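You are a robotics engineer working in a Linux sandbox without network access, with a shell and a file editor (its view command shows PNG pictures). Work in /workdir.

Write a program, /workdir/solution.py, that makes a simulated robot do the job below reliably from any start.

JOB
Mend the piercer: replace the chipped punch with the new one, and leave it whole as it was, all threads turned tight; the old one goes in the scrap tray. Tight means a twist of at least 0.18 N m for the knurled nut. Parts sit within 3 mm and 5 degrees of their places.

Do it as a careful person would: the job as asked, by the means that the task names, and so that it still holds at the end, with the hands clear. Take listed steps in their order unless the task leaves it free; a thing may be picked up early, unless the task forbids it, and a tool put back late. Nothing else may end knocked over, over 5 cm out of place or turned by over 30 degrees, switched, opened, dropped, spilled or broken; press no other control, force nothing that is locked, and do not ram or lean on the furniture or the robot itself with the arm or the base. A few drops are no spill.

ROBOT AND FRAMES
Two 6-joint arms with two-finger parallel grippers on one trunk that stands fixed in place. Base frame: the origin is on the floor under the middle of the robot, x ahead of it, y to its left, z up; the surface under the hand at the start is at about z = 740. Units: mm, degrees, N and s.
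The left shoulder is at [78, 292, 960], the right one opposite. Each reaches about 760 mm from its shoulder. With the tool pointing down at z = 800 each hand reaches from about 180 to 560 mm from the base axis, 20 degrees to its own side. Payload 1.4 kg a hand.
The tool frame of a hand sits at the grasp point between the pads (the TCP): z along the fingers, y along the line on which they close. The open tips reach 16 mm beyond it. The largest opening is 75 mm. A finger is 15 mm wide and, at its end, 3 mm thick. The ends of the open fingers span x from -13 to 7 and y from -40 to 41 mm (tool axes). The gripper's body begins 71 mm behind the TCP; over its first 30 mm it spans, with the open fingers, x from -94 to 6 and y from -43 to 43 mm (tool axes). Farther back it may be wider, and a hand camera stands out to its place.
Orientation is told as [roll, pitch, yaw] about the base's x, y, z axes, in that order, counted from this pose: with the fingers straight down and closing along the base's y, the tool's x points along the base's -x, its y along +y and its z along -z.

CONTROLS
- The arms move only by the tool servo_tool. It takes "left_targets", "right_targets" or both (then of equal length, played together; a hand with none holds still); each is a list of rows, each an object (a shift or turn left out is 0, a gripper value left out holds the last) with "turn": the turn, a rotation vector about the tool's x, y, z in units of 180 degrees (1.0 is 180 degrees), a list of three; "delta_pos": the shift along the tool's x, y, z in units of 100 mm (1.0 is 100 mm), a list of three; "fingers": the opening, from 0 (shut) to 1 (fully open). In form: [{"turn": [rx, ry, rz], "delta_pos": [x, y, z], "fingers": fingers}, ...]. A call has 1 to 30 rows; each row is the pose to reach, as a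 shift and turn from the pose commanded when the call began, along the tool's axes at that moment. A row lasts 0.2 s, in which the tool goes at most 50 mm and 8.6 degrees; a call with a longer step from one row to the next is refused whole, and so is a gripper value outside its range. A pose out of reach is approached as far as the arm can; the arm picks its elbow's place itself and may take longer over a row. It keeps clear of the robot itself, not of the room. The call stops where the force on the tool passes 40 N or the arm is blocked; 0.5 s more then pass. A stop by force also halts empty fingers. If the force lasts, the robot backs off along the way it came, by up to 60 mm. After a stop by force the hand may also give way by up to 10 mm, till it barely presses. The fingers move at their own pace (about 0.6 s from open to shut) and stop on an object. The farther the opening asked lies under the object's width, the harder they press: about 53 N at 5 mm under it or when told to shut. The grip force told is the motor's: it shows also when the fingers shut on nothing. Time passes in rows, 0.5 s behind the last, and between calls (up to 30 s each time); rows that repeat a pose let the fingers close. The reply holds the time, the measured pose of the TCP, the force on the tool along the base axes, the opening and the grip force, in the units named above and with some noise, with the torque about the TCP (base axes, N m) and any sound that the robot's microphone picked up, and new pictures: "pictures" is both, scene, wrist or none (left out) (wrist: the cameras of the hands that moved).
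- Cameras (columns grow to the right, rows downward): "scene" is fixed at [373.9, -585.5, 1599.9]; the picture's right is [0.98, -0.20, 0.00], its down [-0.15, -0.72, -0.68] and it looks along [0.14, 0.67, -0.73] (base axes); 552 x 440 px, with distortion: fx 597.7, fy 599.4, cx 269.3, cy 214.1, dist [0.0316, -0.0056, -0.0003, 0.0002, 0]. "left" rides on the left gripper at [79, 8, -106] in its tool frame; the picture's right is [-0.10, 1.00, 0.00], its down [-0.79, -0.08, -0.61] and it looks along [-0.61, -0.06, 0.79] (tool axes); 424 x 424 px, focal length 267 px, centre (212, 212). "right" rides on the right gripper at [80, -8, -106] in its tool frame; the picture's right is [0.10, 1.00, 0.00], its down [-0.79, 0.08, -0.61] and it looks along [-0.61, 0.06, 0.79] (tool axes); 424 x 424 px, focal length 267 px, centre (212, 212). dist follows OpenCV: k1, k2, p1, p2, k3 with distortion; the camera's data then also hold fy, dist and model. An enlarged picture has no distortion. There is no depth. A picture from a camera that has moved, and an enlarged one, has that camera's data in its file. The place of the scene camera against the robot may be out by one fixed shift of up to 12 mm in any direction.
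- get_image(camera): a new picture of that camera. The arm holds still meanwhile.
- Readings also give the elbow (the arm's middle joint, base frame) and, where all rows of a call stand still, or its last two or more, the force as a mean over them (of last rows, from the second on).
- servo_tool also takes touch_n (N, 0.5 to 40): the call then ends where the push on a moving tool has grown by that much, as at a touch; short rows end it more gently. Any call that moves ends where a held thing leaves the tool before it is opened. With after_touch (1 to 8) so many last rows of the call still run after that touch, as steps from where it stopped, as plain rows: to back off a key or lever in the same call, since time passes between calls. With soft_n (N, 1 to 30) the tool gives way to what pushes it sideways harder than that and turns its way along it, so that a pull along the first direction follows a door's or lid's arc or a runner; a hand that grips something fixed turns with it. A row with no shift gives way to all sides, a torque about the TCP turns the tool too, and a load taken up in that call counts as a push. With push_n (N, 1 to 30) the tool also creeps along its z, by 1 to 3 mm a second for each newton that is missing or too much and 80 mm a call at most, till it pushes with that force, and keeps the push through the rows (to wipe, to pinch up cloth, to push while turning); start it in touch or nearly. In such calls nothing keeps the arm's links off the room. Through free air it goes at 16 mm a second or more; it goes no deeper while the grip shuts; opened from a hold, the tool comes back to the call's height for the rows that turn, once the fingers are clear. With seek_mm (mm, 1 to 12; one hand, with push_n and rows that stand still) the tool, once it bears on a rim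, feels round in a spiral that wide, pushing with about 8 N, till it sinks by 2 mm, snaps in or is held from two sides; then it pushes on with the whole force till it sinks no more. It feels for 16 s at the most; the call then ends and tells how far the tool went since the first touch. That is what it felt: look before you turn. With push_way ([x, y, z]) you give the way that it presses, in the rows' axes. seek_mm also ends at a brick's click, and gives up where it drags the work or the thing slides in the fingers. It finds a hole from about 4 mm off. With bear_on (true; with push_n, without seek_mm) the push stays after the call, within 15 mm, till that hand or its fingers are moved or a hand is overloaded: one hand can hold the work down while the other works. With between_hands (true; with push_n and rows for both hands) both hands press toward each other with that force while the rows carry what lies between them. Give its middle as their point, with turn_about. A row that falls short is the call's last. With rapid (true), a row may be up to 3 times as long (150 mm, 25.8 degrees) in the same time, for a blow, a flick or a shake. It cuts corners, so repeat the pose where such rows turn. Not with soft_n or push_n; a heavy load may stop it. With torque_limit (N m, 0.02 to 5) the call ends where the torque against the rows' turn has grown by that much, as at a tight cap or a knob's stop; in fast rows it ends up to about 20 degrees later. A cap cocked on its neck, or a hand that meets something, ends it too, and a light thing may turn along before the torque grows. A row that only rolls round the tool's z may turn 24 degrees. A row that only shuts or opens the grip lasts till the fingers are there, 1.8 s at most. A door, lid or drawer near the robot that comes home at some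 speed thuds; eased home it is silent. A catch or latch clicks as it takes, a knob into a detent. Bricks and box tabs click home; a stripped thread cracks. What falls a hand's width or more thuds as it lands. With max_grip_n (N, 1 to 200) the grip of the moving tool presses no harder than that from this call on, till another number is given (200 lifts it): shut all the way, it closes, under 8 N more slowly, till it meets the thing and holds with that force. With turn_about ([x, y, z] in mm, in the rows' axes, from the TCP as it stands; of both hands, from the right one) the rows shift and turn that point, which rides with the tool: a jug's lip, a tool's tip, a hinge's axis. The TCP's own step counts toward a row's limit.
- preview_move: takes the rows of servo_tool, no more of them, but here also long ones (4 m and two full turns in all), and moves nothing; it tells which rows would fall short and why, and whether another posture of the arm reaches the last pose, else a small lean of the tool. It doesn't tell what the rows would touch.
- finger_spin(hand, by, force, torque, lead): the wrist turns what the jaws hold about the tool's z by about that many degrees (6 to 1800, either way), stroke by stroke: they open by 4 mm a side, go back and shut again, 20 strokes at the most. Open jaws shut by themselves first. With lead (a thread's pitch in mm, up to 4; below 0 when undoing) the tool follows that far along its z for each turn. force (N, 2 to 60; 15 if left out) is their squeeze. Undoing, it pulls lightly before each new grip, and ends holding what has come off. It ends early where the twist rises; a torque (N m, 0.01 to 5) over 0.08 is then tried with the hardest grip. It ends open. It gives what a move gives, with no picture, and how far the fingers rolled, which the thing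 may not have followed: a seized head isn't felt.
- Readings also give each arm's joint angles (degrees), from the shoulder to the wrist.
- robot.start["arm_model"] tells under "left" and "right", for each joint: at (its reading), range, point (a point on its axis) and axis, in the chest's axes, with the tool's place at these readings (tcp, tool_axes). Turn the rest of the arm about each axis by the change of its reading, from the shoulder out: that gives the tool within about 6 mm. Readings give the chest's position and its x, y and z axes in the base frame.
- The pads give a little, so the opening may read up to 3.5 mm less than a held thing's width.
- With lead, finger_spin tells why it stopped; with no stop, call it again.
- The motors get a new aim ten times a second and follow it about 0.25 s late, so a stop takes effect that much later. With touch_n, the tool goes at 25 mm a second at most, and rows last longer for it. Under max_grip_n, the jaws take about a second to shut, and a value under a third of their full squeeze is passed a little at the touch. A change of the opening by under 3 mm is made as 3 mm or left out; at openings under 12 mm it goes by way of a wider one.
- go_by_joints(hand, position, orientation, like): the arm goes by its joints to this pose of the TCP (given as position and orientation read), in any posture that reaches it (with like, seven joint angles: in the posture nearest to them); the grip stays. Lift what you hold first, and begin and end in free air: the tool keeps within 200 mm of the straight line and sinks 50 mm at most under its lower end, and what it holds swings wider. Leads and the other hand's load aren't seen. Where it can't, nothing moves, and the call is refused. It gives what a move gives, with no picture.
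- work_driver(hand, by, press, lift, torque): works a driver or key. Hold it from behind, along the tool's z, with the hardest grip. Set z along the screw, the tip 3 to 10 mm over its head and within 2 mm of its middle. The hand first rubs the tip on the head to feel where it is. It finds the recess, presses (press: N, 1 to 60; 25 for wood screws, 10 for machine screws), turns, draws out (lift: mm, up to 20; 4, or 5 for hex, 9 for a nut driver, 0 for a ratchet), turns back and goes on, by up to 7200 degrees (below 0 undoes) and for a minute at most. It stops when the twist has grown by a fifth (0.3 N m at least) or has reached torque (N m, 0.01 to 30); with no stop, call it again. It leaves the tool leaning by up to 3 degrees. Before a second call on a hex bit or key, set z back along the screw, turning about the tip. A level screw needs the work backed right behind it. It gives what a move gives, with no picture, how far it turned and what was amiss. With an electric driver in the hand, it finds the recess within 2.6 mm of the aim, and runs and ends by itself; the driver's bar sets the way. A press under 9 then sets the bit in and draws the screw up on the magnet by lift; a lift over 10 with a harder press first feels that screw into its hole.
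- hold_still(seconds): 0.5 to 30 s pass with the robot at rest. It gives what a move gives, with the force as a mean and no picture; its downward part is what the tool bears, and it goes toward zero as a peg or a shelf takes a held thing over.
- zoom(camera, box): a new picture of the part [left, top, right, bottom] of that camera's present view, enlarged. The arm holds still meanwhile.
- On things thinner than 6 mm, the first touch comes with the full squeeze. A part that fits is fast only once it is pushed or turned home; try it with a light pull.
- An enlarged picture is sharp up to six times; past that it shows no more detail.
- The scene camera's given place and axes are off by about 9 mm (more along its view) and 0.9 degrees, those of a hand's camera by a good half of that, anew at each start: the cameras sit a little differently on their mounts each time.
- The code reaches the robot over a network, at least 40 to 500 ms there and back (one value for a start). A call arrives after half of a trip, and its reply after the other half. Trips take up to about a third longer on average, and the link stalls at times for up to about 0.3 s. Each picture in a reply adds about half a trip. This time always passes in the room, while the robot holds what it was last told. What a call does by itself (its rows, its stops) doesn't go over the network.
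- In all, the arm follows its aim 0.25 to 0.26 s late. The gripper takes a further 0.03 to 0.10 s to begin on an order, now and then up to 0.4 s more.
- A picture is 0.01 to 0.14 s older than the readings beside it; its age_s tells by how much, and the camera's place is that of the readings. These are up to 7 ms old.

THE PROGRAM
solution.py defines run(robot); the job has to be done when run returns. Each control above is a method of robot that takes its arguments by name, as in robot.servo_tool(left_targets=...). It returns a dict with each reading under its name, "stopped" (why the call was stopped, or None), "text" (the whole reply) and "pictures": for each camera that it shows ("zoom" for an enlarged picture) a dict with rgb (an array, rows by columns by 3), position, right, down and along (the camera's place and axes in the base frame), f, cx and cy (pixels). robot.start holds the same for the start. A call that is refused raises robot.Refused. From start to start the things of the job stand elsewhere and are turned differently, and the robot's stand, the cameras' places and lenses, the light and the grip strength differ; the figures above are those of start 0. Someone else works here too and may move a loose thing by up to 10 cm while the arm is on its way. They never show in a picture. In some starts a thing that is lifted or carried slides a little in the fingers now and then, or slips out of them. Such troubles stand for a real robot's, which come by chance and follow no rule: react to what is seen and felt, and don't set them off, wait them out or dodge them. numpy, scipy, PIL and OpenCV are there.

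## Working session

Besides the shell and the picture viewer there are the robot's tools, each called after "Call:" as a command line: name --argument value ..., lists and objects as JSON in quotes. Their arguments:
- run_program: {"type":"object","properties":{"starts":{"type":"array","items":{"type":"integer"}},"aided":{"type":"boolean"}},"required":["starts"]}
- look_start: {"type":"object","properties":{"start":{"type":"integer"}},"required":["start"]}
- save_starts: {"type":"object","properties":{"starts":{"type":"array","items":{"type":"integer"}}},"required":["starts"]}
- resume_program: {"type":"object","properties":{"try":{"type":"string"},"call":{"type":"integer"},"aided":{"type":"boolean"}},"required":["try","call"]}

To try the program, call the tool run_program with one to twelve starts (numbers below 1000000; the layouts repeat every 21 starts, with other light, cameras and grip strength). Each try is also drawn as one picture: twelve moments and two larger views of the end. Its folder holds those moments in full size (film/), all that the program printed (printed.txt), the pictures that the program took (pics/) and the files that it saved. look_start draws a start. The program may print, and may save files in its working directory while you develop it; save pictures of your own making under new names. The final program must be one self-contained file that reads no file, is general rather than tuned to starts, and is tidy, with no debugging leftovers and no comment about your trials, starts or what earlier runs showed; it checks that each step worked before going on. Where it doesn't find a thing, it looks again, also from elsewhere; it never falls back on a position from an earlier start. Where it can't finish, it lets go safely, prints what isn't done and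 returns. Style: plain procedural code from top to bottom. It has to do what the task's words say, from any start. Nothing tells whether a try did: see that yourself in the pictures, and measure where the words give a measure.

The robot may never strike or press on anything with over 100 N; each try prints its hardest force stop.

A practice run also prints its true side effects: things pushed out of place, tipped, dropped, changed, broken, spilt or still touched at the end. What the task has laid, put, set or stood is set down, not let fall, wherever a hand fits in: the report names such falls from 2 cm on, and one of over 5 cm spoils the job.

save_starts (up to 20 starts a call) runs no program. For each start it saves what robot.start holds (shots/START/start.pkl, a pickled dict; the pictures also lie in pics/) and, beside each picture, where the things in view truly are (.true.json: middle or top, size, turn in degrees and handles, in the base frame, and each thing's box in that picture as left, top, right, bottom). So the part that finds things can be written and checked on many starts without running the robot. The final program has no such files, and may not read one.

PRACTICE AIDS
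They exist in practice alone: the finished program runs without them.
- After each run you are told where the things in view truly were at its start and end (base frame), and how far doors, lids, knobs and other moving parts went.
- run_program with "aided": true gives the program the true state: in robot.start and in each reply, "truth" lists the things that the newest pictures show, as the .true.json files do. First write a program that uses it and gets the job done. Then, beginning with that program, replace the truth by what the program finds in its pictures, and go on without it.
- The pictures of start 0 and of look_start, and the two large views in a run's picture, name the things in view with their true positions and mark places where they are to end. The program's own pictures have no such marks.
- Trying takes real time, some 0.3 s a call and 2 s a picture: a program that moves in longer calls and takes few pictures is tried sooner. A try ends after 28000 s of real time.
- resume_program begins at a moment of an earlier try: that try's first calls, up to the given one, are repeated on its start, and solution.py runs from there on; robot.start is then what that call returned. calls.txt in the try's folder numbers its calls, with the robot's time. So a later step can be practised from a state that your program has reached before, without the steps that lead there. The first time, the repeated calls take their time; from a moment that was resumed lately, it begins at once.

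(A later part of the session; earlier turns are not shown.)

```bash
cd /workdir; grep -H "plan chipped" runs/027_*/log.txt runs/026_*/log.txt | cut -c6-130
```

```text
027_start60/log.txt:[300 t640 w870] plan chipped punch in_the_tray [0.43] right lean 0 tilt 45 yaw -0
027_start61/log.txt:[374 t767 w1066] plan chipped punch in_the_tray [0.74] left lean 0 tilt 25 yaw -60
027_start62/log.txt:[315 t743 w966] plan chipped punch in_the_tray [0.76] left lean 0 tilt 25 yaw -60
027_start63/log.txt:[324 t743 w1002] plan chipped punch in_the_tray [0.8] left lean 0 tilt 20 yaw -60
027_start64/log.txt:[293 t664 w880] plan chipped punch in_the_tray [0.79] left lean 0 tilt 25 yaw -60
027_start65/log.txt:[322 t688 w936] plan chipped punch in_the_tray [0.6] right lean 0 tilt 45 yaw 90
027_start70/log.txt:[286 t623 w831] plan chipped punch in_the_tray [0.79] left lean 0 tilt 25 yaw -60
027_start72/log.txt:[331 t694 w945] plan chipped punch in_the_tray [0.85] left lean 0 tilt 20 yaw -60
027_start74/log.txt:[317 t669 w912] plan chipped punch in_the_tray [0.85] left lean 0 tilt 20 yaw -60
027_start75/log.txt:[284 t623 w877] plan chipped punch in_the_tray [0.83] left lean 0 tilt 20 yaw -60
027_start79/log.txt:[314 t673 w922] plan chipped punch in_the_tray [0.79] left lean 0 tilt 20 yaw -60
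027_start80/log.txt:[328 t817 w1082] plan chipped punch in_the_tray [0.85] left lean 0 tilt 20 yaw -60
026_start41/log.txt:[299 t728 w979] plan chipped punch in_the_tray [0.77] left lean 0 tilt 25 yaw -60
026_start43/log.txt:[284 t686 w917] plan chipped punch in_the_tray [0.79] left lean 0 tilt 25 yaw -60
026_start44/log.txt:[317 t688 w987] plan chipped punch in_the_tray [0.6] right lean 0 tilt 45 yaw 90
026_start46/log.txt:[308 t788 w1034] plan chipped punch in_the_tray [0.79] left lean 0 tilt 25 yaw -60
026_start48/log.txt:[395 t896 w1199] plan chipped punch in_the_tray [0.7] left lean 0 tilt 25 yaw -60
026_start50/log.txt:[323 t767 w1069] plan chipped punch in_the_tray [0.8] left lean 0 tilt 20 yaw -60
026_start51/log.txt:[329 t748 w1053] plan chipped punch in_the_tray [0.85] left lean 0 tilt 20 yaw -60
026_start54/log.txt:[341 t706 w1019] plan chipped punch in_the_tray [0.83] left lean 0 tilt 20 yaw -60
026_start56/log.txt:[344 t886 w1148] plan chipped punch in_the_tray [0.64] left lean 0 tilt 25 yaw -60
026_start57/log.txt:[372 t782 w1048] plan chipped punch in_the_tray [0.79] left lean 0 tilt 25 yaw -60
026_start58/log.txt:[323 t668 w955] plan chipped punch in_the_tray [0.79] left lean 0 tilt 20 yaw -60
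026_start59/log.txt:[365 t729 w1046] plan chipped punch in_the_tray [0.85] left lean 0 tilt 20 yaw -60
```

Call:
run_program --starts '[81,84,86,87,104,106,108,110,112,114,121,124]' --aided true

```text
start 81: the program ran to its end; ended at 4195 s after 1866 calls; force stops 0; side effects: none; picture: runs/029_start81/film.png
truly, at the start (base frame, mm): thin punch middle [501.0, 56.0, 792.0], turned -90.0 degrees; thin punch middle [501.0, -16.0, 792.0], turned -90.0 degrees; new punch middle [471.0, -131.0, 780.0], turned 101.0 degrees; retainer plate middle [501.0, 20.0, 777.0], turned -90.0 degrees; knurled nut middle [501.0, 104.0, 790.0], turned -90.0 degrees; knurled nut middle [501.0, -64.0, 790.0], turned -90.0 degrees; chipped punch middle [501.0, 20.0, 792.0], turned -90.0 degrees; scrap tray top [618.0, 8.0, 756.0], turned 14.0 degrees; punch stand middle [541.0, -180.0, 758.0], turned -90.0 degrees; repair board middle [481.0, 20.0, 746.0], turned -90.0 degrees; punch holder middle [501.0, 20.0, 775.0], turned -90.0 degrees; scrap tray middle [618.0, 8.0, 764.0], turned -166.0 degrees
truly, at the end (base frame, mm): thin punch middle [500.0, 56.0, 792.0], turned -90.0 degrees; thin punch middle [500.0, -16.0, 792.0], turned -90.0 degrees; new punch middle [500.0, 20.0, 792.0], turned -139.0 degrees; retainer plate middle [500.0, 19.0, 777.0], turned -90.0 degrees; knurled nut middle [500.0, 104.0, 790.0], turned -75.0 degrees; knurled nut middle [500.0, -64.0, 790.0], turned 85.0 degrees; chipped punch middle [633.0, -53.0, 766.0], turned -109.0 degrees; scrap tray top [611.0, -65.0, 756.0], turned -24.0 degrees; punch stand middle [541.0, -180.0, 758.0], turned -90.0 degrees; folded work shirt middle [489.0, 546.0, 769.0], turned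 -89.0 degrees; folded work shirt middle [506.0, 551.0, 749.0], turned -91.0 degrees; repair board middle [481.0, 20.0, 746.0], turned -90.0 degrees; punch holder middle [500.0, 20.0, 775.0], turned -90.0 degrees; scrap tray middle [611.0, -65.0, 764.0], turned 156.0 degrees
solution.py:814: RuntimeWarning: overflow encountered in multiply
  away = cv2.distanceTransform(np.uint8(~covered), cv2.DIST_L2, 3) * 4 * np.linalg.norm(pose[:3, 3]) / picture['f']
The piercer is mended.
t=4195 calls=1866

start 84: the program ran to its end; ended at 3723 s after 1910 calls; force stops 0; side effects: none; picture: runs/029_start84/film.png
truly, at the start (base frame, mm): thin punch middle [501.0, 106.0, 792.0], turned -90.0 degrees; thin punch middle [501.0, 34.0, 792.0], turned -90.0 degrees; new punch middle [608.0, -174.0, 780.0], turned -130.0 degrees; retainer plate middle [501.0, 70.0, 777.0], turned -90.0 degrees; knurled nut middle [501.0, 154.0, 790.0], turned -90.0 degrees; knurled nut middle [501.0, -14.0, 790.0], turned -90.0 degrees; chipped punch middle [501.0, 70.0, 792.0], turned -90.0 degrees; scrap tray top [531.0, 275.0, 756.0], turned 90.0 degrees; scrap tray middle [531.0, 275.0, 764.0], turned -90.0 degrees; punch holder middle [501.0, 70.0, 775.0], turned -90.0 degrees; repair board middle [481.0, 70.0, 746.0], turned -90.0 degrees
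truly, at the end (base frame, mm): thin punch middle [500.0, 106.0, 792.0], turned -91.0 degrees; thin punch middle [470.0, 27.0, 781.0], turned -82.0 degrees; new punch middle [608.0, -174.0, 780.0], turned -130.0 degrees; retainer plate middle [375.0, 70.0, 757.0], turned -90.0 degrees; knurled nut middle [386.0, 229.0, 759.0], turned 105.0 degrees; knurled nut middle [384.0, -89.0, 759.0], turned -123.0 degrees; chipped punch middle [505.0, 48.0, 781.0], turned -168.0 degrees; scrap tray top [531.0, 275.0, 756.0], turned 90.0 degrees; scrap tray middle [531.0, 275.0, 764.0], turned -90.0 degrees; folded work shirt middle [489.0, 596.0, 769.0], turned -89.0 degrees; punch stand middle [541.0, -130.0, 758.0], turned -90.0 degrees; folded work shirt middle [506.0, 601.0, 749.0], turned -91.0 degrees; repair board middle [481.0, 70.0, 746.0], turned -90.0 degrees; punch holder middle [501.0, 70.0, 775.0], turned -90.0 degrees
solution.py:814: RuntimeWarning: overflow encountered in multiply
  away = cv2.distanceTransform(np.uint8(~covered), cv2.DIST_L2, 3) * 4 * np.linalg.norm(pose[:3, 3]) / picture['f']
Stopped: the chipped punch could not be brought to its place. Not done: put the chipped punch in the tray; fit the new punch; put the plate on; screw the left nut on tight; screw the right nut on tight; check that the chipped punch is in the tray.
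t=3722 calls=1910

start 86: the program ran to its end; ended at 2057 s after 927 calls; force stops 0; side effects: none; picture: runs/029_start86/film.png
truly, at the start (base frame, mm): thin punch middle [501.0, -44.0, 792.0], turned -90.0 degrees; thin punch middle [501.0, -116.0, 792.0], turned -90.0 degrees; new punch middle [590.0, -308.0, 780.0], turned 93.0 degrees; retainer plate middle [501.0, -80.0, 777.0], turned -90.0 degrees; knurled nut middle [501.0, 4.0, 790.0], turned -90.0 degrees; knurled nut middle [501.0, -164.0, 790.0], turned -90.0 degrees; chipped punch middle [501.0, -80.0, 792.0], turned -90.0 degrees; scrap tray top [531.0, 125.0, 756.0], turned 90.0 degrees; punch stand middle [541.0, -280.0, 758.0], turned -90.0 degrees; punch holder middle [501.0, -80.0, 775.0], turned -90.0 degrees; repair board middle [481.0, -80.0, 746.0], turned -90.0 degrees; scrap tray middle [531.0, 125.0, 764.0], turned -90.0 degrees
truly, at the end (base frame, mm): thin punch middle [501.0, -43.0, 792.0], turned -94.0 degrees; thin punch middle [501.0, -115.0, 792.0], turned -95.0 degrees; new punch middle [501.0, -79.0, 792.0], turned 157.0 degrees; retainer plate middle [501.0, -79.0, 777.0], turned -90.0 degrees; knurled nut middle [501.0, 5.0, 790.0], turned -136.0 degrees; knurled nut middle [501.0, -163.0, 790.0], turned -12.0 degrees; chipped punch middle [512.0, 97.0, 784.0], turned -43.0 degrees; scrap tray top [531.0, 125.0, 756.0], turned 90.0 degrees; folded work shirt middle [490.0, 446.0, 769.0], turned -89.0 degrees; scrap tray middle [531.0, 125.0, 764.0], turned -90.0 degrees; punch stand middle [541.0, -280.0, 758.0], turned -90.0 degrees; folded work shirt middle [507.0, 451.0, 749.0], turned -91.0 degrees; repair board middle [481.0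, -80.0, 746.0], turned -90.0 degrees; punch holder middle [501.0, -79.0, 775.0], turned -90.0 degrees
The piercer is mended.
t=2057 calls=927

start 87: the program ran to its end; ended at 3324 s after 1562 calls; force stops 0; side effects: pp worn was dropped, not set down; picture: runs/029_start87/film.png
truly, at the start (base frame, mm): thin punch middle [501.0, 56.0, 792.0], turned -90.0 degrees; thin punch middle [501.0, -16.0, 792.0], turned -90.0 degrees; new punch middle [583.0, -209.0, 780.0], turned -108.0 degrees; retainer plate middle [501.0, 20.0, 777.0], turned -90.0 degrees; knurled nut middle [501.0, 104.0, 790.0], turned -90.0 degrees; knurled nut middle [501.0, -64.0, 790.0], turned -90.0 degrees; chipped punch middle [501.0, 20.0, 792.0], turned -90.0 degrees; scrap tray top [531.0, 225.0, 756.0], turned 90.0 degrees; repair board middle [481.0, 20.0, 746.0], turned -90.0 degrees; punch holder middle [501.0, 20.0, 775.0], turned -90.0 degrees; scrap tray middle [531.0, 225.0, 764.0], turned -90.0 degrees; punch stand middle [541.0, -180.0, 758.0], turned -90.0 degrees
truly, at the end (base frame, mm): thin punch middle [501.0, 56.0, 792.0], turned -90.0 degrees; thin punch middle [501.0, -16.0, 792.0], turned -90.0 degrees; new punch middle [583.0, -209.0, 780.0], turned -108.0 degrees; retainer plate middle [377.0, 18.0, 757.0], turned -90.0 degrees; knurled nut middle [391.0, 179.0, 759.0], turned 8.0 degrees; knurled nut middle [388.0, -140.0, 759.0], turned 39.0 degrees; chipped punch middle [693.0, 25.0, 750.0], turned 168.0 degrees; scrap tray top [531.0, 225.0, 756.0], turned 90.0 degrees; scrap tray middle [531.0, 225.0, 764.0], turned -90.0 degrees; folded work shirt middle [490.0, 546.0, 769.0], turned -89.0 degrees; punch stand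 middle [541.0, -180.0, 758.0], turned -90.0 degrees; folded work shirt middle [507.0, 551.0, 749.0], turned -91.0 degrees; repair board middle [481.0, 20.0, 746.0], turned -90.0 degrees; punch holder middle [501.0, 19.0, 775.0], turned -90.0 degrees
solution.py:814: RuntimeWarning: overflow encountered in multiply
  away = cv2.distanceTransform(np.uint8(~covered), cv2.DIST_L2, 3) * 4 * np.linalg.norm(pose[:3, 3]) / picture['f']
Stopped: the chipped punch could not be brought to its place. Not done: put the chipped punch in the tray; fit the new punch; put the plate on; screw the left nut on tight; screw the right nut on tight; check that the chipped punch is in the tray.
t=3324 calls=1562

start 104: the program ran to its end; ended at 5496 s after 2607 calls; force stops 0; side effects: none; picture: runs/029_start104/film.png
truly, at the start (base frame, mm): thin punch middle [501.0, 56.0, 792.0], turned -90.0 degrees; thin punch middle [501.0, -16.0, 792.0], turned -90.0 degrees; new punch middle [474.0, -197.0, 780.0], turned -170.0 degrees; retainer plate middle [501.0, 20.0, 777.0], turned -90.0 degrees; knurled nut middle [501.0, 104.0, 790.0], turned -90.0 degrees; knurled nut middle [501.0, -64.0, 790.0], turned -90.0 degrees; chipped punch middle [501.0, 20.0, 792.0], turned -90.0 degrees; scrap tray top [531.0, 225.0, 756.0], turned 90.0 degrees; scrap tray middle [531.0, 225.0, 764.0], turned -90.0 degrees; repair board middle [481.0, 20.0, 746.0], turned -90.0 degrees; punch holder middle [501.0, 20.0, 775.0], turned -90.0 degrees; punch stand middle [541.0, -180.0, 758.0], turned -90.0 degrees; folded work shirt middle [490.0, 546.0, 769.0], turned -89.0 degrees; folded work shirt middle [507.0, 551.0, 749.0], turned -91.0 degrees
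truly, at the end (base frame, mm): thin punch middle [501.0, 57.0, 792.0], turned -90.0 degrees; thin punch middle [501.0, -15.0, 792.0], turned -89.0 degrees; new punch middle [501.0, 20.0, 792.0], turned -146.0 degrees; retainer plate middle [501.0, 21.0, 777.0], turned -90.0 degrees; knurled nut middle [501.0, 104.0, 790.0], turned -31.0 degrees; knurled nut middle [644.0, -83.0, 753.0], turned 2.0 degrees; chipped punch middle [544.0, 222.0, 766.0], turned -84.0 degrees; scrap tray top [531.0, 225.0, 756.0], turned 90.0 degrees; scrap tray middle [531.0, 225.0, 764.0], turned -90.0 degrees; folded work shirt middle [490.0, 546.0, 769.0], turned -89.0 degrees; punch stand middle [541.0, -180.0, 758.0], turned -90.0 degrees; folded work shirt middle [507.0, 551.0, 749.0], turned -91.0 degrees; repair board middle [481.0, 20.0, 746.0], turned -90.0 degrees; punch holder middle [501.0, 20.0, 775.0], turned -90.0 degrees
solution.py:814: RuntimeWarning: overflow encountered in multiply
  away = cv2.distanceTransform(np.uint8(~covered), cv2.DIST_L2, 3) * 4 * np.linalg.norm(pose[:3, 3]) / picture['f']
Stopped: the right nut could not be brought to its place. Not done: screw the right nut on tight; check that the chipped punch is in the tray.
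t=5496 calls=2607

start 106: the program ran to its end; ended at 1946 s after 863 calls; force stops 0; side effects: none; picture: runs/029_start106/film.png
truly, at the start (base frame, mm): thin punch middle [501.0, 56.0, 792.0], turned -90.0 degrees; thin punch middle [501.0, -16.0, 792.0], turned -90.0 degrees; new punch middle [620.0, -138.0, 780.0], turned -171.0 degrees; retainer plate middle [501.0, 20.0, 777.0], turned -90.0 degrees; knurled nut middle [501.0, 104.0, 790.0], turned -90.0 degrees; knurled nut middle [501.0, -64.0, 790.0], turned -90.0 degrees; chipped punch middle [501.0, 20.0, 792.0], turned -90.0 degrees; scrap tray top [531.0, 225.0, 756.0], turned 90.0 degrees; repair board middle [481.0, 20.0, 746.0], turned -90.0 degrees; scrap tray middle [531.0, 225.0, 764.0], turned -90.0 degrees; punch holder middle [501.0, 20.0, 775.0], turned -90.0 degrees; punch stand middle [541.0, -180.0, 758.0], turned -90.0 degrees
truly, at the end (base frame, mm): thin punch middle [500.0, 56.0, 792.0], turned -89.0 degrees; thin punch middle [500.0, -16.0, 792.0], turned -90.0 degrees; new punch middle [500.0, 20.0, 792.0], turned -127.0 degrees; retainer plate middle [499.0, 20.0, 777.0], turned -90.0 degrees; knurled nut middle [500.0, 104.0, 790.0], turned 32.0 degrees; knurled nut middle [500.0, -64.0, 790.0], turned -30.0 degrees; chipped punch middle [539.0, 226.0, 784.0], turned -46.0 degrees; scrap tray top [531.0, 225.0, 756.0], turned 90.0 degrees; scrap tray middle [531.0, 225.0, 764.0], turned -90.0 degrees; folded work shirt middle [489.0, 546.0, 769.0], turned -89.0 degrees; punch stand middle [541.0, -180.0, 758.0], turned -90.0 degrees; folded work shirt middle [506.0, 551.0, 749.0], turned -91.0 degrees; repair board middle [481.0, 20.0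, 746.0], turned -90.0 degrees; punch holder middle [500.0, 20.0, 775.0], turned -90.0 degrees
The piercer is mended.
t=1946 calls=863

start 108: the program ran to its end; ended at 2012 s after 950 calls; force stops 0; side effects: none; picture: runs/029_start108/film.png
truly, at the start (base frame, mm): thin punch middle [501.0, 56.0, 792.0], turned -90.0 degrees; thin punch middle [501.0, -16.0, 792.0], turned -90.0 degrees; new punch middle [583.0, -209.0, 780.0], turned -108.0 degrees; retainer plate middle [501.0, 20.0, 777.0], turned -90.0 degrees; knurled nut middle [501.0, 104.0, 790.0], turned -90.0 degrees; knurled nut middle [501.0, -64.0, 790.0], turned -90.0 degrees; chipped punch middle [501.0, 20.0, 792.0], turned -90.0 degrees; scrap tray top [531.0, 225.0, 756.0], turned 90.0 degrees; repair board middle [481.0, 20.0, 746.0], turned -90.0 degrees; punch holder middle [501.0, 20.0, 775.0], turned -90.0 degrees; punch stand middle [541.0, -180.0, 758.0], turned -90.0 degrees; scrap tray middle [531.0, 225.0, 764.0], turned -90.0 degrees
truly, at the end (base frame, mm): thin punch middle [500.0, 56.0, 792.0], turned -90.0 degrees; thin punch middle [500.0, -16.0, 792.0], turned -90.0 degrees; new punch middle [500.0, 20.0, 792.0], turned 15.0 degrees; retainer plate middle [500.0, 21.0, 777.0], turned -91.0 degrees; knurled nut middle [500.0, 104.0, 790.0], turned -34.0 degrees; knurled nut middle [500.0, -64.0, 790.0], turned -46.0 degrees; chipped punch middle [534.0, 226.0, 784.0], turned -45.0 degrees; scrap tray top [531.0, 225.0, 756.0], turned 90.0 degrees; scrap tray middle [531.0, 225.0, 764.0], turned -90.0 degrees; folded work shirt middle [490.0, 546.0, 769.0], turned -89.0 degrees; punch stand middle [541.0, -180.0, 758.0], turned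 -90.0 degrees; folded work shirt middle [507.0, 551.0, 749.0], turned -91.0 degrees; repair board middle [481.0, 20.0, 746.0], turned -90.0 degrees; punch holder middle [500.0, 20.0, 775.0], turned -90.0 degrees
The piercer is mended.
t=2012 calls=950

start 110: the program ran to its end; ended at 3074 s after 1446 calls; force stops 0; side effects: none; picture: runs/029_start110/film.png
truly, at the start (base frame, mm): thin punch middle [501.0, 106.0, 792.0], turned -90.0 degrees; thin punch middle [501.0, 34.0, 792.0], turned -90.0 degrees; new punch middle [479.0, -158.0, 780.0], turned -102.0 degrees; retainer plate middle [501.0, 70.0, 777.0], turned -90.0 degrees; knurled nut middle [501.0, 154.0, 790.0], turned -90.0 degrees; knurled nut middle [501.0, -14.0, 790.0], turned -90.0 degrees; chipped punch middle [501.0, 70.0, 792.0], turned -90.0 degrees; scrap tray top [531.0, 275.0, 756.0], turned 90.0 degrees; repair board middle [481.0, 70.0, 746.0], turned -90.0 degrees; punch holder middle [501.0, 70.0, 775.0], turned -90.0 degrees; scrap tray middle [531.0, 275.0, 764.0], turned -90.0 degrees; punch stand middle [541.0, -130.0, 758.0], turned -90.0 degrees
truly, at the end (base frame, mm): thin punch middle [502.0, 106.0, 792.0], turned -90.0 degrees; thin punch middle [501.0, 34.0, 792.0], turned -90.0 degrees; new punch middle [501.0, 69.0, 792.0], turned 153.0 degrees; retainer plate middle [502.0, 69.0, 777.0], turned -91.0 degrees; knurled nut middle [502.0, 154.0, 790.0], turned -18.0 degrees; knurled nut middle [501.0, -14.0, 790.0], turned -130.0 degrees; chipped punch middle [534.0, 271.0, 784.0], turned -32.0 degrees; scrap tray top [531.0, 275.0, 756.0], turned 90.0 degrees; scrap tray middle [531.0, 275.0, 764.0], turned -90.0 degrees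; folded work shirt middle [489.0, 596.0, 769.0], turned -89.0 degrees; punch stand middle [541.0, -130.0, 758.0], turned -90.0 degrees; folded work shirt middle [506.0, 601.0, 749.0], turned -91.0 degrees; repair board middle [481.0, 70.0, 746.0], turned -90.0 degrees; punch holder middle [501.0, 70.0, 775.0], turned -90.0 degrees
solution.py:814: RuntimeWarning: overflow encountered in multiply
  away = cv2.distanceTransform(np.uint8(~covered), cv2.DIST_L2, 3) * 4 * np.linalg.norm(pose[:3, 3]) / picture['f']
The piercer is mended.
t=3074 calls=1446

start 112: the program ran to its end; ended at 1653 s after 798 calls; force stops 0; side effects: none; picture: runs/029_start112/film.png
truly, at the start (base frame, mm): thin punch middle [501.0, 56.0, 792.0], turned -90.0 degrees; thin punch middle [501.0, -16.0, 792.0], turned -90.0 degrees; new punch middle [619.0, -153.0, 780.0], turned 146.0 degrees; retainer plate middle [501.0, 20.0, 777.0], turned -90.0 degrees; knurled nut middle [501.0, 104.0, 790.0], turned -90.0 degrees; knurled nut middle [501.0, -64.0, 790.0], turned -90.0 degrees; chipped punch middle [501.0, 20.0, 792.0], turned -90.0 degrees; scrap tray top [531.0, 225.0, 756.0], turned 90.0 degrees; scrap tray middle [531.0, 225.0, 764.0], turned -90.0 degrees; repair board middle [481.0, 20.0, 746.0], turned -90.0 degrees; punch holder middle [501.0, 20.0, 775.0], turned -90.0 degrees; punch stand middle [541.0, -180.0, 758.0], turned -90.0 degrees; folded work shirt middle [490.0, 546.0, 769.0], turned -89.0 degrees; folded work shirt middle [507.0, 551.0, 749.0], turned -91.0 degrees
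truly, at the end (base frame, mm): thin punch middle [501.0, 56.0, 792.0], turned -90.0 degrees; thin punch middle [501.0, -16.0, 792.0], turned -91.0 degrees; new punch middle [501.0, 20.0, 792.0], turned 167.0 degrees; retainer plate middle [500.0, 20.0, 777.0], turned -91.0 degrees; knurled nut middle [501.0, 104.0, 790.0], turned -33.0 degrees; knurled nut middle [500.0, -64.0, 790.0], turned -26.0 degrees; chipped punch middle [531.0, 226.0, 784.0], turned -74.0 degrees; scrap tray top [531.0, 225.0, 756.0], turned 90.0 degrees; scrap tray middle [531.0, 225.0, 764.0], turned -90.0 degrees; folded work shirt middle [490.0, 546.0, 769.0], turned -89.0 degrees; punch stand middle [541.0, -180.0, 758.0], turned -90.0 degrees; folded work shirt middle [507.0, 551.0, 749.0], turned -91.0 degrees; repair board middle [481.0, 20.0, 746.0], turned -90.0 degrees; punch holder middle [500.0, 20.0, 775.0], turned -90.0 degrees
The piercer is mended.
t=1653 calls=798

start 114: the program ran to its end; ended at 2485 s after 1087 calls; force stops 0; side effects: none; picture: runs/029_start114/film.png
truly, at the start (base frame, mm): thin punch middle [501.0, 106.0, 792.0], turned -90.0 degrees; thin punch middle [501.0, 34.0, 792.0], turned -90.0 degrees; new punch middle [539.0, -167.0, 780.0], turned 91.0 degrees; retainer plate middle [501.0, 70.0, 777.0], turned -90.0 degrees; knurled nut middle [501.0, 154.0, 790.0], turned -90.0 degrees; knurled nut middle [501.0, -14.0, 790.0], turned -90.0 degrees; chipped punch middle [501.0, 70.0, 792.0], turned -90.0 degrees; scrap tray top [531.0, 275.0, 756.0], turned 90.0 degrees; scrap tray middle [531.0, 275.0, 764.0], turned -90.0 degrees; punch holder middle [501.0, 70.0, 775.0], turned -90.0 degrees; repair board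 middle [481.0, 70.0, 746.0], turned -90.0 degrees; punch stand middle [541.0, -130.0, 758.0], turned -90.0 degrees
truly, at the end (base frame, mm): thin punch middle [500.0, 106.0, 792.0], turned -90.0 degrees; thin punch middle [499.0, 34.0, 792.0], turned -90.0 degrees; new punch middle [500.0, 70.0, 792.0], turned 63.0 degrees; retainer plate middle [500.0, 69.0, 777.0], turned -91.0 degrees; knurled nut middle [500.0, 154.0, 790.0], turned -16.0 degrees; knurled nut middle [500.0, -14.0, 790.0], turned 118.0 degrees; chipped punch middle [533.0, 270.0, 784.0], turned -57.0 degrees; scrap tray top [531.0, 275.0, 756.0], turned 90.0 degrees; scrap tray middle [531.0, 275.0, 764.0], turned -90.0 degrees; folded work shirt middle [490.0, 596.0, 769.0], turned -89.0 degrees; punch stand middle [541.0, -130.0, 758.0], turned -90.0 degrees; folded work shirt middle [507.0, 601.0, 749.0], turned -91.0 degrees; repair board middle [481.0, 70.0, 746.0], turned -90.0 degrees; punch holder middle [500.0, 70.0, 775.0], turned -90.0 degrees
The piercer is mended.
t=2485 calls=1087

start 121: the program ran to its end; ended at 3248 s after 1508 calls; force stops 0; side effects: pp worn was dropped, not set down; picture: runs/029_start121/film.png
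truly, at the start (base frame, mm): thin punch middle [501.0, 106.0, 792.0], turned -90.0 degrees; thin punch middle [501.0, 34.0, 792.0], turned -90.0 degrees; new punch middle [602.0, -138.0, 780.0], turned -84.0 degrees; retainer plate middle [501.0, 70.0, 777.0], turned -90.0 degrees; knurled nut middle [501.0, 154.0, 790.0], turned -90.0 degrees; knurled nut middle [501.0, -14.0, 790.0], turned -90.0 degrees; chipped punch middle [501.0, 70.0, 792.0], turned -90.0 degrees; scrap tray top [531.0, 275.0, 756.0], turned 90.0 degrees; punch holder middle [501.0, 70.0, 775.0], turned -90.0 degrees; repair board middle [481.0, 70.0, 746.0], turned -90.0 degrees; scrap tray middle [531.0, 275.0, 764.0], turned -90.0 degrees
truly, at the end (base frame, mm): thin punch middle [490.0, 103.0, 792.0], turned -86.0 degrees; thin punch middle [495.0, 32.0, 792.0], turned -85.0 degrees; new punch middle [602.0, -138.0, 780.0], turned -84.0 degrees; retainer plate middle [377.0, 70.0, 757.0], turned -90.0 degrees; knurled nut middle [389.0, 231.0, 759.0], turned 19.0 degrees; knurled nut middle [391.0, -84.0, 759.0], turned -47.0 degrees; chipped punch middle [663.0, 78.0, 750.0], turned -150.0 degrees; scrap tray top [593.0, 291.0, 756.0], turned 75.0 degrees; folded work shirt middle [490.0, 596.0, 769.0], turned -89.0 degrees; punch stand middle [541.0, -130.0, 758.0], turned -90.0 degrees; folded work shirt middle [507.0, 601.0, 749.0], turned -91.0 degrees; scrap tray middle [593.0, 291.0, 764.0], turned -105.0 degrees; punch holder middle [492.0, 67.0, 775.0], turned -86.0 degrees; repair board middle [481.0, 70.0, 746.0], turned -90.0 degrees
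solution.py:814: RuntimeWarning: overflow encountered in multiply
  away = cv2.distanceTransform(np.uint8(~covered), cv2.DIST_L2, 3) * 4 * np.linalg.norm(pose[:3, 3]) / picture['f']
Stopped: the chipped punch could not be brought to its place. Not done: put the chipped punch in the tray; fit the new punch; put the plate on; screw the left nut on tight; screw the right nut on tight; check that the chipped punch is in the tray.
t=3248 calls=1508

start 124: the program ran to its end; ended at 1916 s after 965 calls; force stops 0; side effects: none; picture: runs/029_start124/film.png
truly, at the start (base frame, mm): thin punch middle [551.0, 156.0, 792.0], turned -90.0 degrees; thin punch middle [551.0, 84.0, 792.0], turned -90.0 degrees; new punch middle [553.0, -67.0, 780.0], turned 47.0 degrees; retainer plate middle [551.0, 120.0, 777.0], turned -90.0 degrees; knurled nut middle [551.0, 204.0, 790.0], turned -90.0 degrees; knurled nut middle [551.0, 36.0, 790.0], turned -90.0 degrees; chipped punch middle [551.0, 120.0, 792.0], turned -90.0 degrees; scrap tray top [581.0, 325.0, 756.0], turned 90.0 degrees; repair board middle [531.0, 120.0, 746.0], turned -90.0 degrees; punch holder middle [551.0, 120.0, 775.0], turned -90.0 degrees; scrap tray middle [581.0, 325.0, 764.0], turned -90.0 degrees; punch stand middle [591.0, -80.0, 758.0], turned -90.0 degrees
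truly, at the end (base frame, mm): thin punch middle [550.0, 156.0, 792.0], turned -90.0 degrees; thin punch middle [550.0, 84.0, 792.0], turned -90.0 degrees; new punch middle [550.0, 120.0, 792.0], turned 16.0 degrees; retainer plate middle [550.0, 121.0, 777.0], turned -91.0 degrees; knurled nut middle [550.0, 204.0, 790.0], turned -18.0 degrees; knurled nut middle [550.0, 36.0, 790.0], turned -59.0 degrees; chipped punch middle [583.0, 322.0, 784.0], turned -52.0 degrees; scrap tray top [581.0, 325.0, 756.0], turned 90.0 degrees; scrap tray middle [581.0, 325.0, 764.0], turned -90.0 degrees; folded work shirt middle [539.0, 646.0, 769.0], turned -89.0 degrees; punch stand middle [591.0, -80.0, 758.0], turned -90.0 degrees; folded work shirt middle [556.0, 651.0, 749.0], turned -91.0 degrees; repair board middle [531.0, 120.0, 746.0], turned -90.0 degrees; punch holder middle [550.0, 120.0, 775.0], turned -90.0 degrees
The piercer is mended.
t=1916 calls=965
```

```bash
cd /workdir; for s in 84 87 104 121; do echo "=== $s"; grep "DROP\|MISSED\|plan \|rake\|STOPPED.*force\|put " runs/029_start$s/log.txt | grep -v "injected\|has slipped" | cut -c1-150 | head -36; done
```

```text
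=== 84
[190 t384 w543] DROP right nut [-113.4  -160.49   15.14]
[198 t396 w559] plan right nut aside [0.99] right lean 0 tilt 10 yaw 30
[221 t435 w607] put right nut loose [-115.84 -159.8    -0.05] lean 0
[324 t701 w979] DROP left nut [-57.24 123.05  40.56]
[331 t712 w1082] plan left nut laid_ready [-99.   -99.     0.56] left lean 180 tilt 45 yaw 15
[357 t802 w1188] put left nut loose [-129.29  120.35   20.44] lean 94
[357 t802 w1201] plan left nut stood_up [-99.     0.58] left lean 94 tilt 45 yaw -90
[386 t864 w1283] MISSED Looking again: the left nut is not where it was.
[391 t873 w1297] plan left nut aside [0.99] left lean 0 tilt 10 yaw -15
[414 t913 w1336] put left nut loose [-114.15  159.2    -0.5 ] lean 0
[414 t913 w1337] plan plate aside [0.67] left lean 0 tilt 20 yaw -90
[433 t951 w1373] DROP plate [  8.14  -9.33 106.67]
[439 t960 w1403] plan plate aside [-0.7 -0.7] right lean 0 tilt 15 yaw 87
[439 t960 w1404] rake plate left [-45.   0.   0.] ease 1.00
[452 t994 w1441] MISSED Looking again: the plate has been raked free.
[458 t1004 w1453] plan plate aside [0.85] left lean 0 tilt 10 yaw -93
[481 t1044 w1495] put plate loose [-125.46   -0.09    0.48] lean 0
[481 t1044 w1500] plan chipped punch in_the_tray [0.8] left lean 0 tilt 20 yaw -60
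[496 t1075 w1525] DROP chipped punch [ 1.31 -0.75 67.32]
[502 t1082 w1580] plan chipped punch in_the_tray [-1.23 -3.24 -1.23 -1.23 -1.23] left lean 92 tilt 10 yaw -34
[502 t1082 w1581] rake chipped punch right [45.  0.  0.] ease 0.87
[534 t1166 w1672] MISSED Looking again: the chipped punch has been raked free.
[545 t1187 w1737] plan chipped punch in_the_tray [-1.63 -2.93 -1.63 -1.63 -1.63] left lean 92 tilt 40 yaw -37
[545 t1187 w1739] rake chipped punch left [45.  0.  0.] ease 0.97
[570 t1255 w1800] MISSED Looking again: the chipped punch has been raked free.
[584 t1279 w1851] plan chipped punch in_the_tray [-1.06 -1.54 -1.06 -1.06 -1.06] left lean 85 tilt 20 yaw -65
[584 t1279 w1852] rake chipped punch right [45.  0.  0.] ease 0.38
[601 t1331 w1891] MISSED Looking again: the chipped punch has been raked free.
[669 t1442 w2075] plan chipped punch in_the_tray [0.73] left lean 39 tilt 10 yaw -16
[675 t1454 w2085] MISSED Looking again: the chipped punch is not where it was.
[714 t1513 w2215] plan chipped punch in_the_tray [-0.88 -1.61 -0.88 -0.88 -0.88] left lean 91 tilt 45 yaw -72
[714 t1513 w2216] rake chipped punch left [-45.   0.   0.] ease 0.94
[729 t1555 w2247] MISSED Looking again: the chipped punch is not where it was.
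[878 t1806 w2684] plan chipped punch laid_ready [-1.44 -0.01  0.66] right lean 51 tilt 30 yaw 89
[881 t1834 w2700] MISSED Looking again: the chipped punch is not where it was.
[922 t1907 w2837] plan chipped punch stood_up [-0.26 -0.03 -0.04 -0.04 -0.03] left lean 61 tilt -10 yaw -112
=== 87
[148 t355 w496] DROP right nut [ -97.87 -129.63   17.19]
[155 t367 w509] plan right nut aside [0.99] right lean 0 tilt 10 yaw 30
[181 t416 w562] put right nut loose [-112.13 -159.44    0.05] lean 0
[287 t708 w967] DROP left nut [-110.93  159.38   16.62]
[294 t720 w981] plan left nut aside [0.99] left lean 0 tilt 10 yaw -15
[323 t776 w1041] put left nut loose [-110.73  158.85   -2.  ] lean 0
[323 t776 w1044] plan plate aside [0.66] left lean 0 tilt 30 yaw -90
[337 t808 w1082] DROP plate [-42.02 -10.95  92.74]
[343 t818 w1097] plan plate aside [-0.91 -0.91] right lean 0 tilt 10 yaw 90
[343 t818 w1097] rake plate right [-45.   0.   0.] ease 0.89
[357 t859 w1137] MISSED Looking again: the plate has been raked free.
[364 t875 w1155] plan plate aside [0.88] left lean 0 tilt 10 yaw -88
[387 t919 w1199] put plate loose [-124.23   -1.6     0.23] lean 0
[387 t919 w1203] plan chipped punch in_the_tray [0.79] left lean 0 tilt 25 yaw -60
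[403 t954 w1236] DROP chipped punch [-23.64  -2.31  58.4 ]
[410 t963 w1282] plan chipped punch in_the_tray [-0.05 -5.16 -0.05 -0.05 -0.05] left lean 98 tilt 20 yaw -4
[438 t1046 w1376] MISSED Looking again: the fingers do not get round the chipped punch.
[446 t1060 w1433] plan chipped punch in_the_tray [-0.01 -5.27 -0.01 -0.01 -0.01] left lean 96 tilt 20 yaw -3
[446 t1060 w1434] rake chipped punch left [45.  0.  0.] ease 0.87
[465 t1116 w1482] MISSED Looking again: the chipped punch has been raked free.
[522 t1224 w1635] plan chipped punch in_the_tray [0.86] left lean 92 tilt 10 yaw -0
[526 t1237 w1642] MISSED Looking again: the chipped punch is not where it was.
[621 t1407 w1878] plan chipped punch in_the_tray [0.8] left lean 0 tilt 20 yaw -60
[625 t1419 w1886] MISSED Looking again: the chipped punch is not where it was.
[758 t1666 w2285] plan chipped punch laid_ready [-0.74 -4.66  0.04  0.04  0.04] right lean 106 tilt 10 yaw 13
[761 t1690 w2300] MISSED Looking again: the chipped punch is not where it was.
[876 t1902 w2647] plan chipped punch laid_ready [ -1.7  -99.    -0.71  -0.71  -0.71] right lean 115 tilt 10 yaw 19
[876 t1902 w2648] rake chipped punch right [-22.5  -38.97   0.  ] ease 0.86
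[879 t1926 w2663] MISSED Looking again: the chipped punch is not where it was.
[882 t1931 w2680] plan chipped punch in_the_tray [0.57] left lean 0 tilt 25 yaw -105
[886 t1945 w2690] MISSED Looking again: the chipped punch is not where it was.
[889 t1951 w2704] plan chipped punch in_the_tray [0.5] left lean 0 tilt 20 yaw -60
[892 t1960 w2711] MISSED Looking again: the chipped punch is not where it was.
[992 t2153 w2971] plan chipped punch in_the_tray [0.41] left lean 0 tilt 40 yaw -0
[995 t2163 w2977] MISSED Looking again: the chipped punch is not where it was.
[1164 t2479 w3396] plan chipped punch stood_up [-2.02 -1.97 -1.97 -1.97 -1.97] right lean 92 tilt 45 yaw 74
=== 104
[142 t334 w467] DROP right nut [ -89.46 -112.29   15.86]
[149 t346 w479] plan right nut aside [0.99] right lean 0 tilt 10 yaw 30
[176 t398 w533] put right nut loose [-115.74 -160.74    1.58] lean 0
[281 t678 w926] DROP left nut [-112.83  159.06   19.57]
[288 t690 w943] plan left nut aside [0.99] left lean 0 tilt 10 yaw -15
[311 t731 w988] put left nut loose [-114.53  161.15   -1.7 ] lean 0
[311 t731 w990] plan plate aside [0.61] left lean 0 tilt 35 yaw -90
[331 t774 w1036] DROP plate [-33.89  -9.68 108.35]
[337 t782 w1058] plan plate aside [-0.27 -0.27] right lean 19 tilt 10 yaw 89
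[337 t782 w1059] rake plate left [-45.   0.   0.] ease 0.91
[350 t817 w1100] MISSED Looking again: the plate has been raked free.
[364 t848 w1151] plan plate aside [0.86] left lean 0 tilt 10 yaw -94
[387 t891 w1202] put plate loose [-125.45   -0.35    0.21] lean 0
[387 t891 w1206] plan chipped punch in_the_tray [0.76] left lean 0 tilt 25 yaw -60
[399 t916 w1231] DROP chipped punch [ 3.73 -1.91 73.36]
[413 t937 w1271] plan chipped punch in_the_tray [0.66] left lean 94 tilt 40 yaw -3
[445 t1006 w1352] MISSED Looking again: the chipped punch is not where it was.
[454 t1020 w1397] plan new punch on_the_holder [0.73] right lean 0 tilt 25 yaw 15
[471 t1064 w1433] DROP new punch [-69.93 -17.95  22.33]
[480 t1082 w1449] plan new punch on_the_holder [0.77] left lean 0 tilt 25 yaw -45
[526 t1168 w1545] put new punch holder [ 0.01 -0.12 11.97] lean 0
[526 t1168 w1547] plan plate on_the_holder [0.61] left lean 0 tilt 30 yaw -91
[538 t1192 w1575] DROP plate [-115.66  -11.03   34.83]
[545 t1204 w1593] plan plate on_the_holder [0.61] left lean 0 tilt 30 yaw -90
[577 t1271 w1659] put plate holder [ 0.14 -0.16 20.59] lean 0
[577 t1271 w1661] plan left nut on_the_holder [0.92] left lean 0 tilt 20 yaw -15
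[589 t1297 w1686] DROP left nut [-112.91  163.78   18.16]
[596 t1308 w1708] plan left nut on_the_holder [0.92] left lean 0 tilt 20 yaw -15
[631 t1371 w1785] put left nut holder [-0.02 83.9  38.6 ] lean 0
[742 t1654 w2176] plan right nut on_the_holder [0.9] right lean 0 tilt 20 yaw 30
[806 t1781 w2398] plan right nut laid_ready [-99.   -0.8  -0.8  -0.8] left lean 122 tilt 45 yaw -0
[806 t1781 w2399] rake right nut left [-45.   0.   0.] ease 0.38
[810 t1807 w2415] MISSED Looking again: the right nut is not where it was.
[837 t1858 w2546] plan right nut laid_ready [-99.    -0.58  -0.58  -0.58] left lean 121 tilt 30 yaw -0
[837 t1858 w2547] rake right nut left [-45.   0.   0.] ease 0.99
[853 t1913 w2594] MISSED Looking again: the right nut has been raked free.
=== 121
[185 t407 w598] put right nut loose [-107.69 -154.02    2.16] lean 0
[287 t691 w994] DROP left nut [-107.23  156.2    18.44]
[294 t702 w1016] plan left nut aside [0.99] left lean 0 tilt 10 yaw -15
[320 t754 w1071] put left nut loose [-111.58  160.83   -1.94] lean 0
[320 t754 w1074] plan plate aside [0.64] left lean 0 tilt 20 yaw -90
[339 t794 w1118] DROP plate [-109.98   -8.86   31.55]
[346 t807 w1137] plan plate aside [0.86] left lean 0 tilt 10 yaw -90
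[369 t852 w1182] put plate loose [-124.1     0.67    0.62] lean 0
[369 t852 w1186] plan chipped punch in_the_tray [0.78] left lean 0 tilt 20 yaw -60
[384 t886 w1216] DROP chipped punch [ 2.71 -1.17 68.36]
[448 t1000 w1447] plan chipped punch in_the_tray [-1.16 -1.16 -1.99 -1.99 -1.16] left lean 43 tilt 10 yaw -37
[448 t1000 w1447] rake chipped punch left [-45.   0.   0.] ease 0.94
[457 t1039 w1470] MISSED Looking again: the chipped punch is not where it was.
[508 t1130 w1636] plan chipped punch in_the_tray [-0.19 -0.19 -1.76 -1.76 -0.19] left lean 39 tilt 45 yaw -18
[511 t1154 w1648] MISSED Looking again: the chipped punch is not where it was.
[656 t1419 w2013] plan chipped punch in_the_tray [0.7] left lean 0 tilt 15 yaw -75
[660 t1432 w2022] MISSED Looking again: the chipped punch is not where it was.
[798 t1684 w2461] plan chipped punch stood_up [-3.13 -2.   -2.1  -2.1  -2.  ] right lean 87 tilt 45 yaw 74
[798 t1684 w2464] rake chipped punch left [-45.   0.   0.] ease 0.48
[802 t1722 w2484] MISSED Looking again: the chipped punch is not where it was.
[815 t1744 w2577] plan chipped punch in_the_tray [-2.32 -2.32 -2.32 -2.32 -2.32] right lean 92 tilt 45 yaw 79
[815 t1744 w2579] rake chipped punch left [-45.   0.   0.] ease 0.78
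[843 t1834 w2648] MISSED Looking again: the chipped punch has been raked free.
[858 t1861 w2731] plan chipped punch in_the_tray [-2.02 -3.05 -2.02 -2.02 -2.02] left lean 92 tilt 45 yaw -82
[858 t1861 w2733] rake chipped punch left [-45.   0.   0.] ease 0.90
[886 t1947 w2793] MISSED Looking again: the chipped punch has been raked free.
[902 t1975 w2894] plan chipped punch in_the_tray [-1.89 -5.27 -1.89 -1.89 -1.89] left lean 100 tilt -20 yaw 95
[902 t1975 w2896] rake chipped punch left [38.97 22.5   0.  ] ease 0.88
[905 t2008 w2909] MISSED Looking again: the chipped punch is not where it was.
[912 t2020 w2970] plan chipped punch stood_up [-1.89 -0.55 -1.9  -1.9  -0.55] left lean 54 tilt -25 yaw -120
[912 t2020 w2972] rake chipped punch left [45.  0.  0.] ease 0.94
[928 t2076 w3005] MISSED Looking again: the chipped punch has been raked free.
[942 t2099 w3060] plan chipped punch in_the_tray [ -0.89 -99.    -0.89  -0.89  -0.89] left lean 129 tilt 10 yaw 3
[942 t2099 w3061] rake chipped punch left [-22.5   38.97   0.  ] ease 0.91
[960 t2147 w3088] MISSED Looking again: the chipped punch is not where it was.
[1095 t2384 w3399] plan chipped punch in_the_tray [-2.11 -4.69 -2.11 -2.11 -2.11] left lean 97 tilt 35 yaw -65
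```

```bash
cd /workdir; for s in 81 86 106 108 110 112 114 124; do echo "=== $s"; grep "DROP\|MISSED" runs/029_start$s/log.txt | cut -c1-110 | sed 's/Looking again: //' | head -30; done
```

```text
=== 81
[153 t358 w498] DROP right nut [ -96.45 -124.3    15.51]
[153 t358 w498] MISSED the right nut has slipped.
[294 t711 w963] DROP left nut [-113.49  161.18   16.29]
[294 t711 w963] MISSED the left nut has slipped.
[376 t872 w1143] DROP chipped punch [109.37  -9.67  51.45]
[376 t872 w1143] MISSED the chipped punch has slipped.
[405 t942 w1208] DROP new punch [ 4.38  2.8  72.66]
[405 t942 w1208] MISSED the new punch has slipped.
[439 t1025 w1333] MISSED the new punch has been raked free.
[489 t1140 w1518] MISSED the new punch has been raked free.
[512 t1200 w1612] MISSED the new punch is not where it was.
[533 t1247 w1671] MISSED the new punch is not where it was.
[598 t1399 w1907] MISSED the new punch has been raked free.
[655 t1512 w2091] MISSED the new punch is not where it was.
[693 t1604 w2245] MISSED the new punch is not where it was.
[792 t1827 w2603] MISSED the new punch has been raked free.
[956 t2157 w3054] MISSED the new punch is not where it was.
[1123 t2505 w3472] MISSED the new punch is not where it was.
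[1142 t2557 w3537] MISSED the new punch is not where it was.
[1435 t3167 w4278] DROP plate [-45.95  -9.88  94.23]
[1435 t3167 w4278] MISSED the plate has slipped.
[1500 t3312 w4427] DROP left nut [ 4.42 85.63 80.66]
[1500 t3312 w4427] MISSED the left nut has slipped.
[1686 t3760 w5023] DROP right nut [  1.5  -87.72  82.27]
[1686 t3760 w5023] MISSED the right nut has slipped.
=== 86
[171 t407 w557] DROP right nut [-114.15 -159.34   16.09]
[171 t407 w557] MISSED the right nut has slipped.
[369 t840 w1134] DROP plate [ 10.35   4.91 106.76]
[369 t840 w1134] MISSED the plate has slipped.
[414 t937 w1251] DROP chipped punch [ 25.12 185.48  55.69]
[414 t937 w1251] MISSED the chipped punch has slipped.
[488 t1082 w1417] DROP plate [ 5.04  1.65 92.15]
[488 t1082 w1417] MISSED the plate has slipped.
[507 t1125 w1472] MISSED the plate has been raked free.
[561 t1236 w1596] DROP left nut [ 1.69 82.32 54.38]
[561 t1236 w1596] MISSED the left nut has slipped.
=== 106
[148 t336 w446] DROP right nut [-114.95 -160.78    0.05]
[268 t640 w859] DROP left nut [-70.84 136.16  19.  ]
[268 t640 w859] MISSED the left nut has slipped.
[310 t723 w945] DROP plate [ 14.17  -8.01 108.94]
[310 t723 w945] MISSED the plate has slipped.
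[442 t980 w1255] DROP plate [-107.81  -17.09   37.28]
[442 t980 w1255] MISSED the plate has slipped.
[493 t1090 w1369] DROP left nut [-23.55  98.32  60.27]
[493 t1090 w1369] MISSED the left nut has slipped.
[672 t1498 w1885] DROP right nut [ -52.97 -120.58   37.46]
[672 t1498 w1885] MISSED the right nut has slipped.
=== 108
[147 t317 w463] DROP right nut [ -92.83 -116.77   15.89]
[147 t317 w463] MISSED the right nut has slipped.
[283 t630 w900] DROP left nut [-114.73  158.64   -3.95]
[323 t698 w983] DROP plate [-113.82  -13.61   16.79]
[323 t698 w983] MISSED the plate has slipped.
[373 t789 w1080] DROP chipped punch [ 2.79 -1.83 68.21]
[373 t789 w1080] MISSED the chipped punch has slipped.
[430 t903 w1202] DROP new punch [ -66.65 -172.51   18.77]
[430 t903 w1202] MISSED the new punch has slipped.
[722 t1490 w1985] DROP right nut [ -22.64 -100.05   60.36]
[722 t1490 w1985] MISSED the right nut has slipped.
=== 110
[195 t386 w554] DROP right nut [-114.84 -159.82   -0.92]
[308 t666 w955] DROP left nut [-115.02  161.19   -1.42]
[332 t710 w997] DROP plate [-35.82  -7.28 106.11]
[332 t710 w997] MISSED the plate has slipped.
[351 t750 w1048] MISSED the plate has been raked free.
[385 t817 w1158] MISSED the fingers do not get round the plate.
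[423 t899 w1266] MISSED the plate has been raked free.
[504 t1053 w1479] DROP new punch [ -50.58 -155.75   -3.15]
[528 t1104 w1527] DROP new punch [ 3.32 -2.16 69.71]
[528 t1104 w1527] MISSED the new punch has slipped.
[612 t1260 w1726] DROP plate [-40.06  -4.92  98.92]
[612 t1260 w1726] MISSED the plate has slipped.
[634 t1304 w1774] MISSED the plate has been raked free.
[664 t1371 w1873] MISSED the plate has been raked free.
[741 t1531 w2142] MISSED the plate has been raked free.
[910 t1893 w2780] MISSED the plate has been raked free.
[937 t1951 w2898] MISSED the plate is out of reach.
[1047 t2185 w3229] DROP left nut [-77.72 140.21   9.29]
[1047 t2185 w3229] MISSED the left nut has slipped.
[1227 t2586 w3695] DROP right nut [  0.93 -86.35  64.73]
[1227 t2586 w3695] MISSED the right nut has slipped.
[1269 t2672 w3809] MISSED the right nut is not where it was.
=== 112
[282 t624 w868] DROP plate [-109.25  -10.36   34.63]
[282 t624 w868] MISSED the plate has slipped.
[331 t712 w952] DROP chipped punch [-65.07   6.13  43.56]
[331 t712 w952] MISSED the chipped punch has slipped.
[388 t823 w1075] DROP new punch [-70.24 -37.96  17.81]
[388 t823 w1075] MISSED the new punch has slipped.
[443 t912 w1187] DROP plate [-107.31   -8.49   35.08]
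[443 t912 w1187] MISSED the plate has slipped.
[647 t1336 w1752] DROP right nut [ -63.28 -126.91   26.92]
[647 t1336 w1752] MISSED the right nut has slipped.
=== 114
[172 t385 w565] DROP right nut [ -28.8  -103.4    63.29]
[172 t385 w565] MISSED the right nut has slipped.
[234 t547 w774] MISSED the fingers do not get round the right nut.
[268 t624 w850] MISSED the right nut has been raked free.
[429 t1021 w1378] DROP plate [-91.57 -10.28  31.35]
[429 t1021 w1378] MISSED the plate has slipped.
[452 t1075 w1450] MISSED the plate has been raked free.
[502 t1179 w1584] DROP chipped punch [-50.59  35.53  43.57]
[502 t1179 w1584] MISSED the chipped punch has slipped.
[561 t1305 w1709] DROP new punch [ -53.09 -159.18   -5.14]
[590 t1370 w1766] DROP new punch [-50.24  -0.51  38.68]
[590 t1370 w1766] MISSED the new punch has slipped.
[651 t1488 w1884] DROP plate [-27.19  -5.35 100.95]
[651 t1488 w1884] MISSED the plate has slipped.
[670 t1532 w1935] MISSED the plate has been raked free.
[728 t1661 w2136] DROP left nut [-107.01  158.13   15.84]
[728 t1661 w2136] MISSED the left nut has slipped.
=== 124
[221 t408 w608] DROP right nut [-107.16 -154.28   19.25]
[221 t408 w608] MISSED the right nut has slipped.
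[385 t762 w1110] DROP plate [ 10.71  -5.78 107.79]
[385 t762 w1110] MISSED the plate has slipped.
[434 t850 w1206] DROP chipped punch [ 4.32 -2.41 73.7 ]
[434 t850 w1206] MISSED the chipped punch has slipped.
[477 t932 w1318] DROP new punch [   6.69 -182.75   30.94]
[507 t986 w1373] DROP new punch [ -68.09 -158.9    38.75]
[507 t986 w1373] MISSED the new punch has slipped.
[578 t1103 w1523] DROP plate [-38.22  -7.38 106.46]
[578 t1103 w1523] MISSED the plate has slipped.
[600 t1149 w1581] MISSED the plate has been raked free.
```

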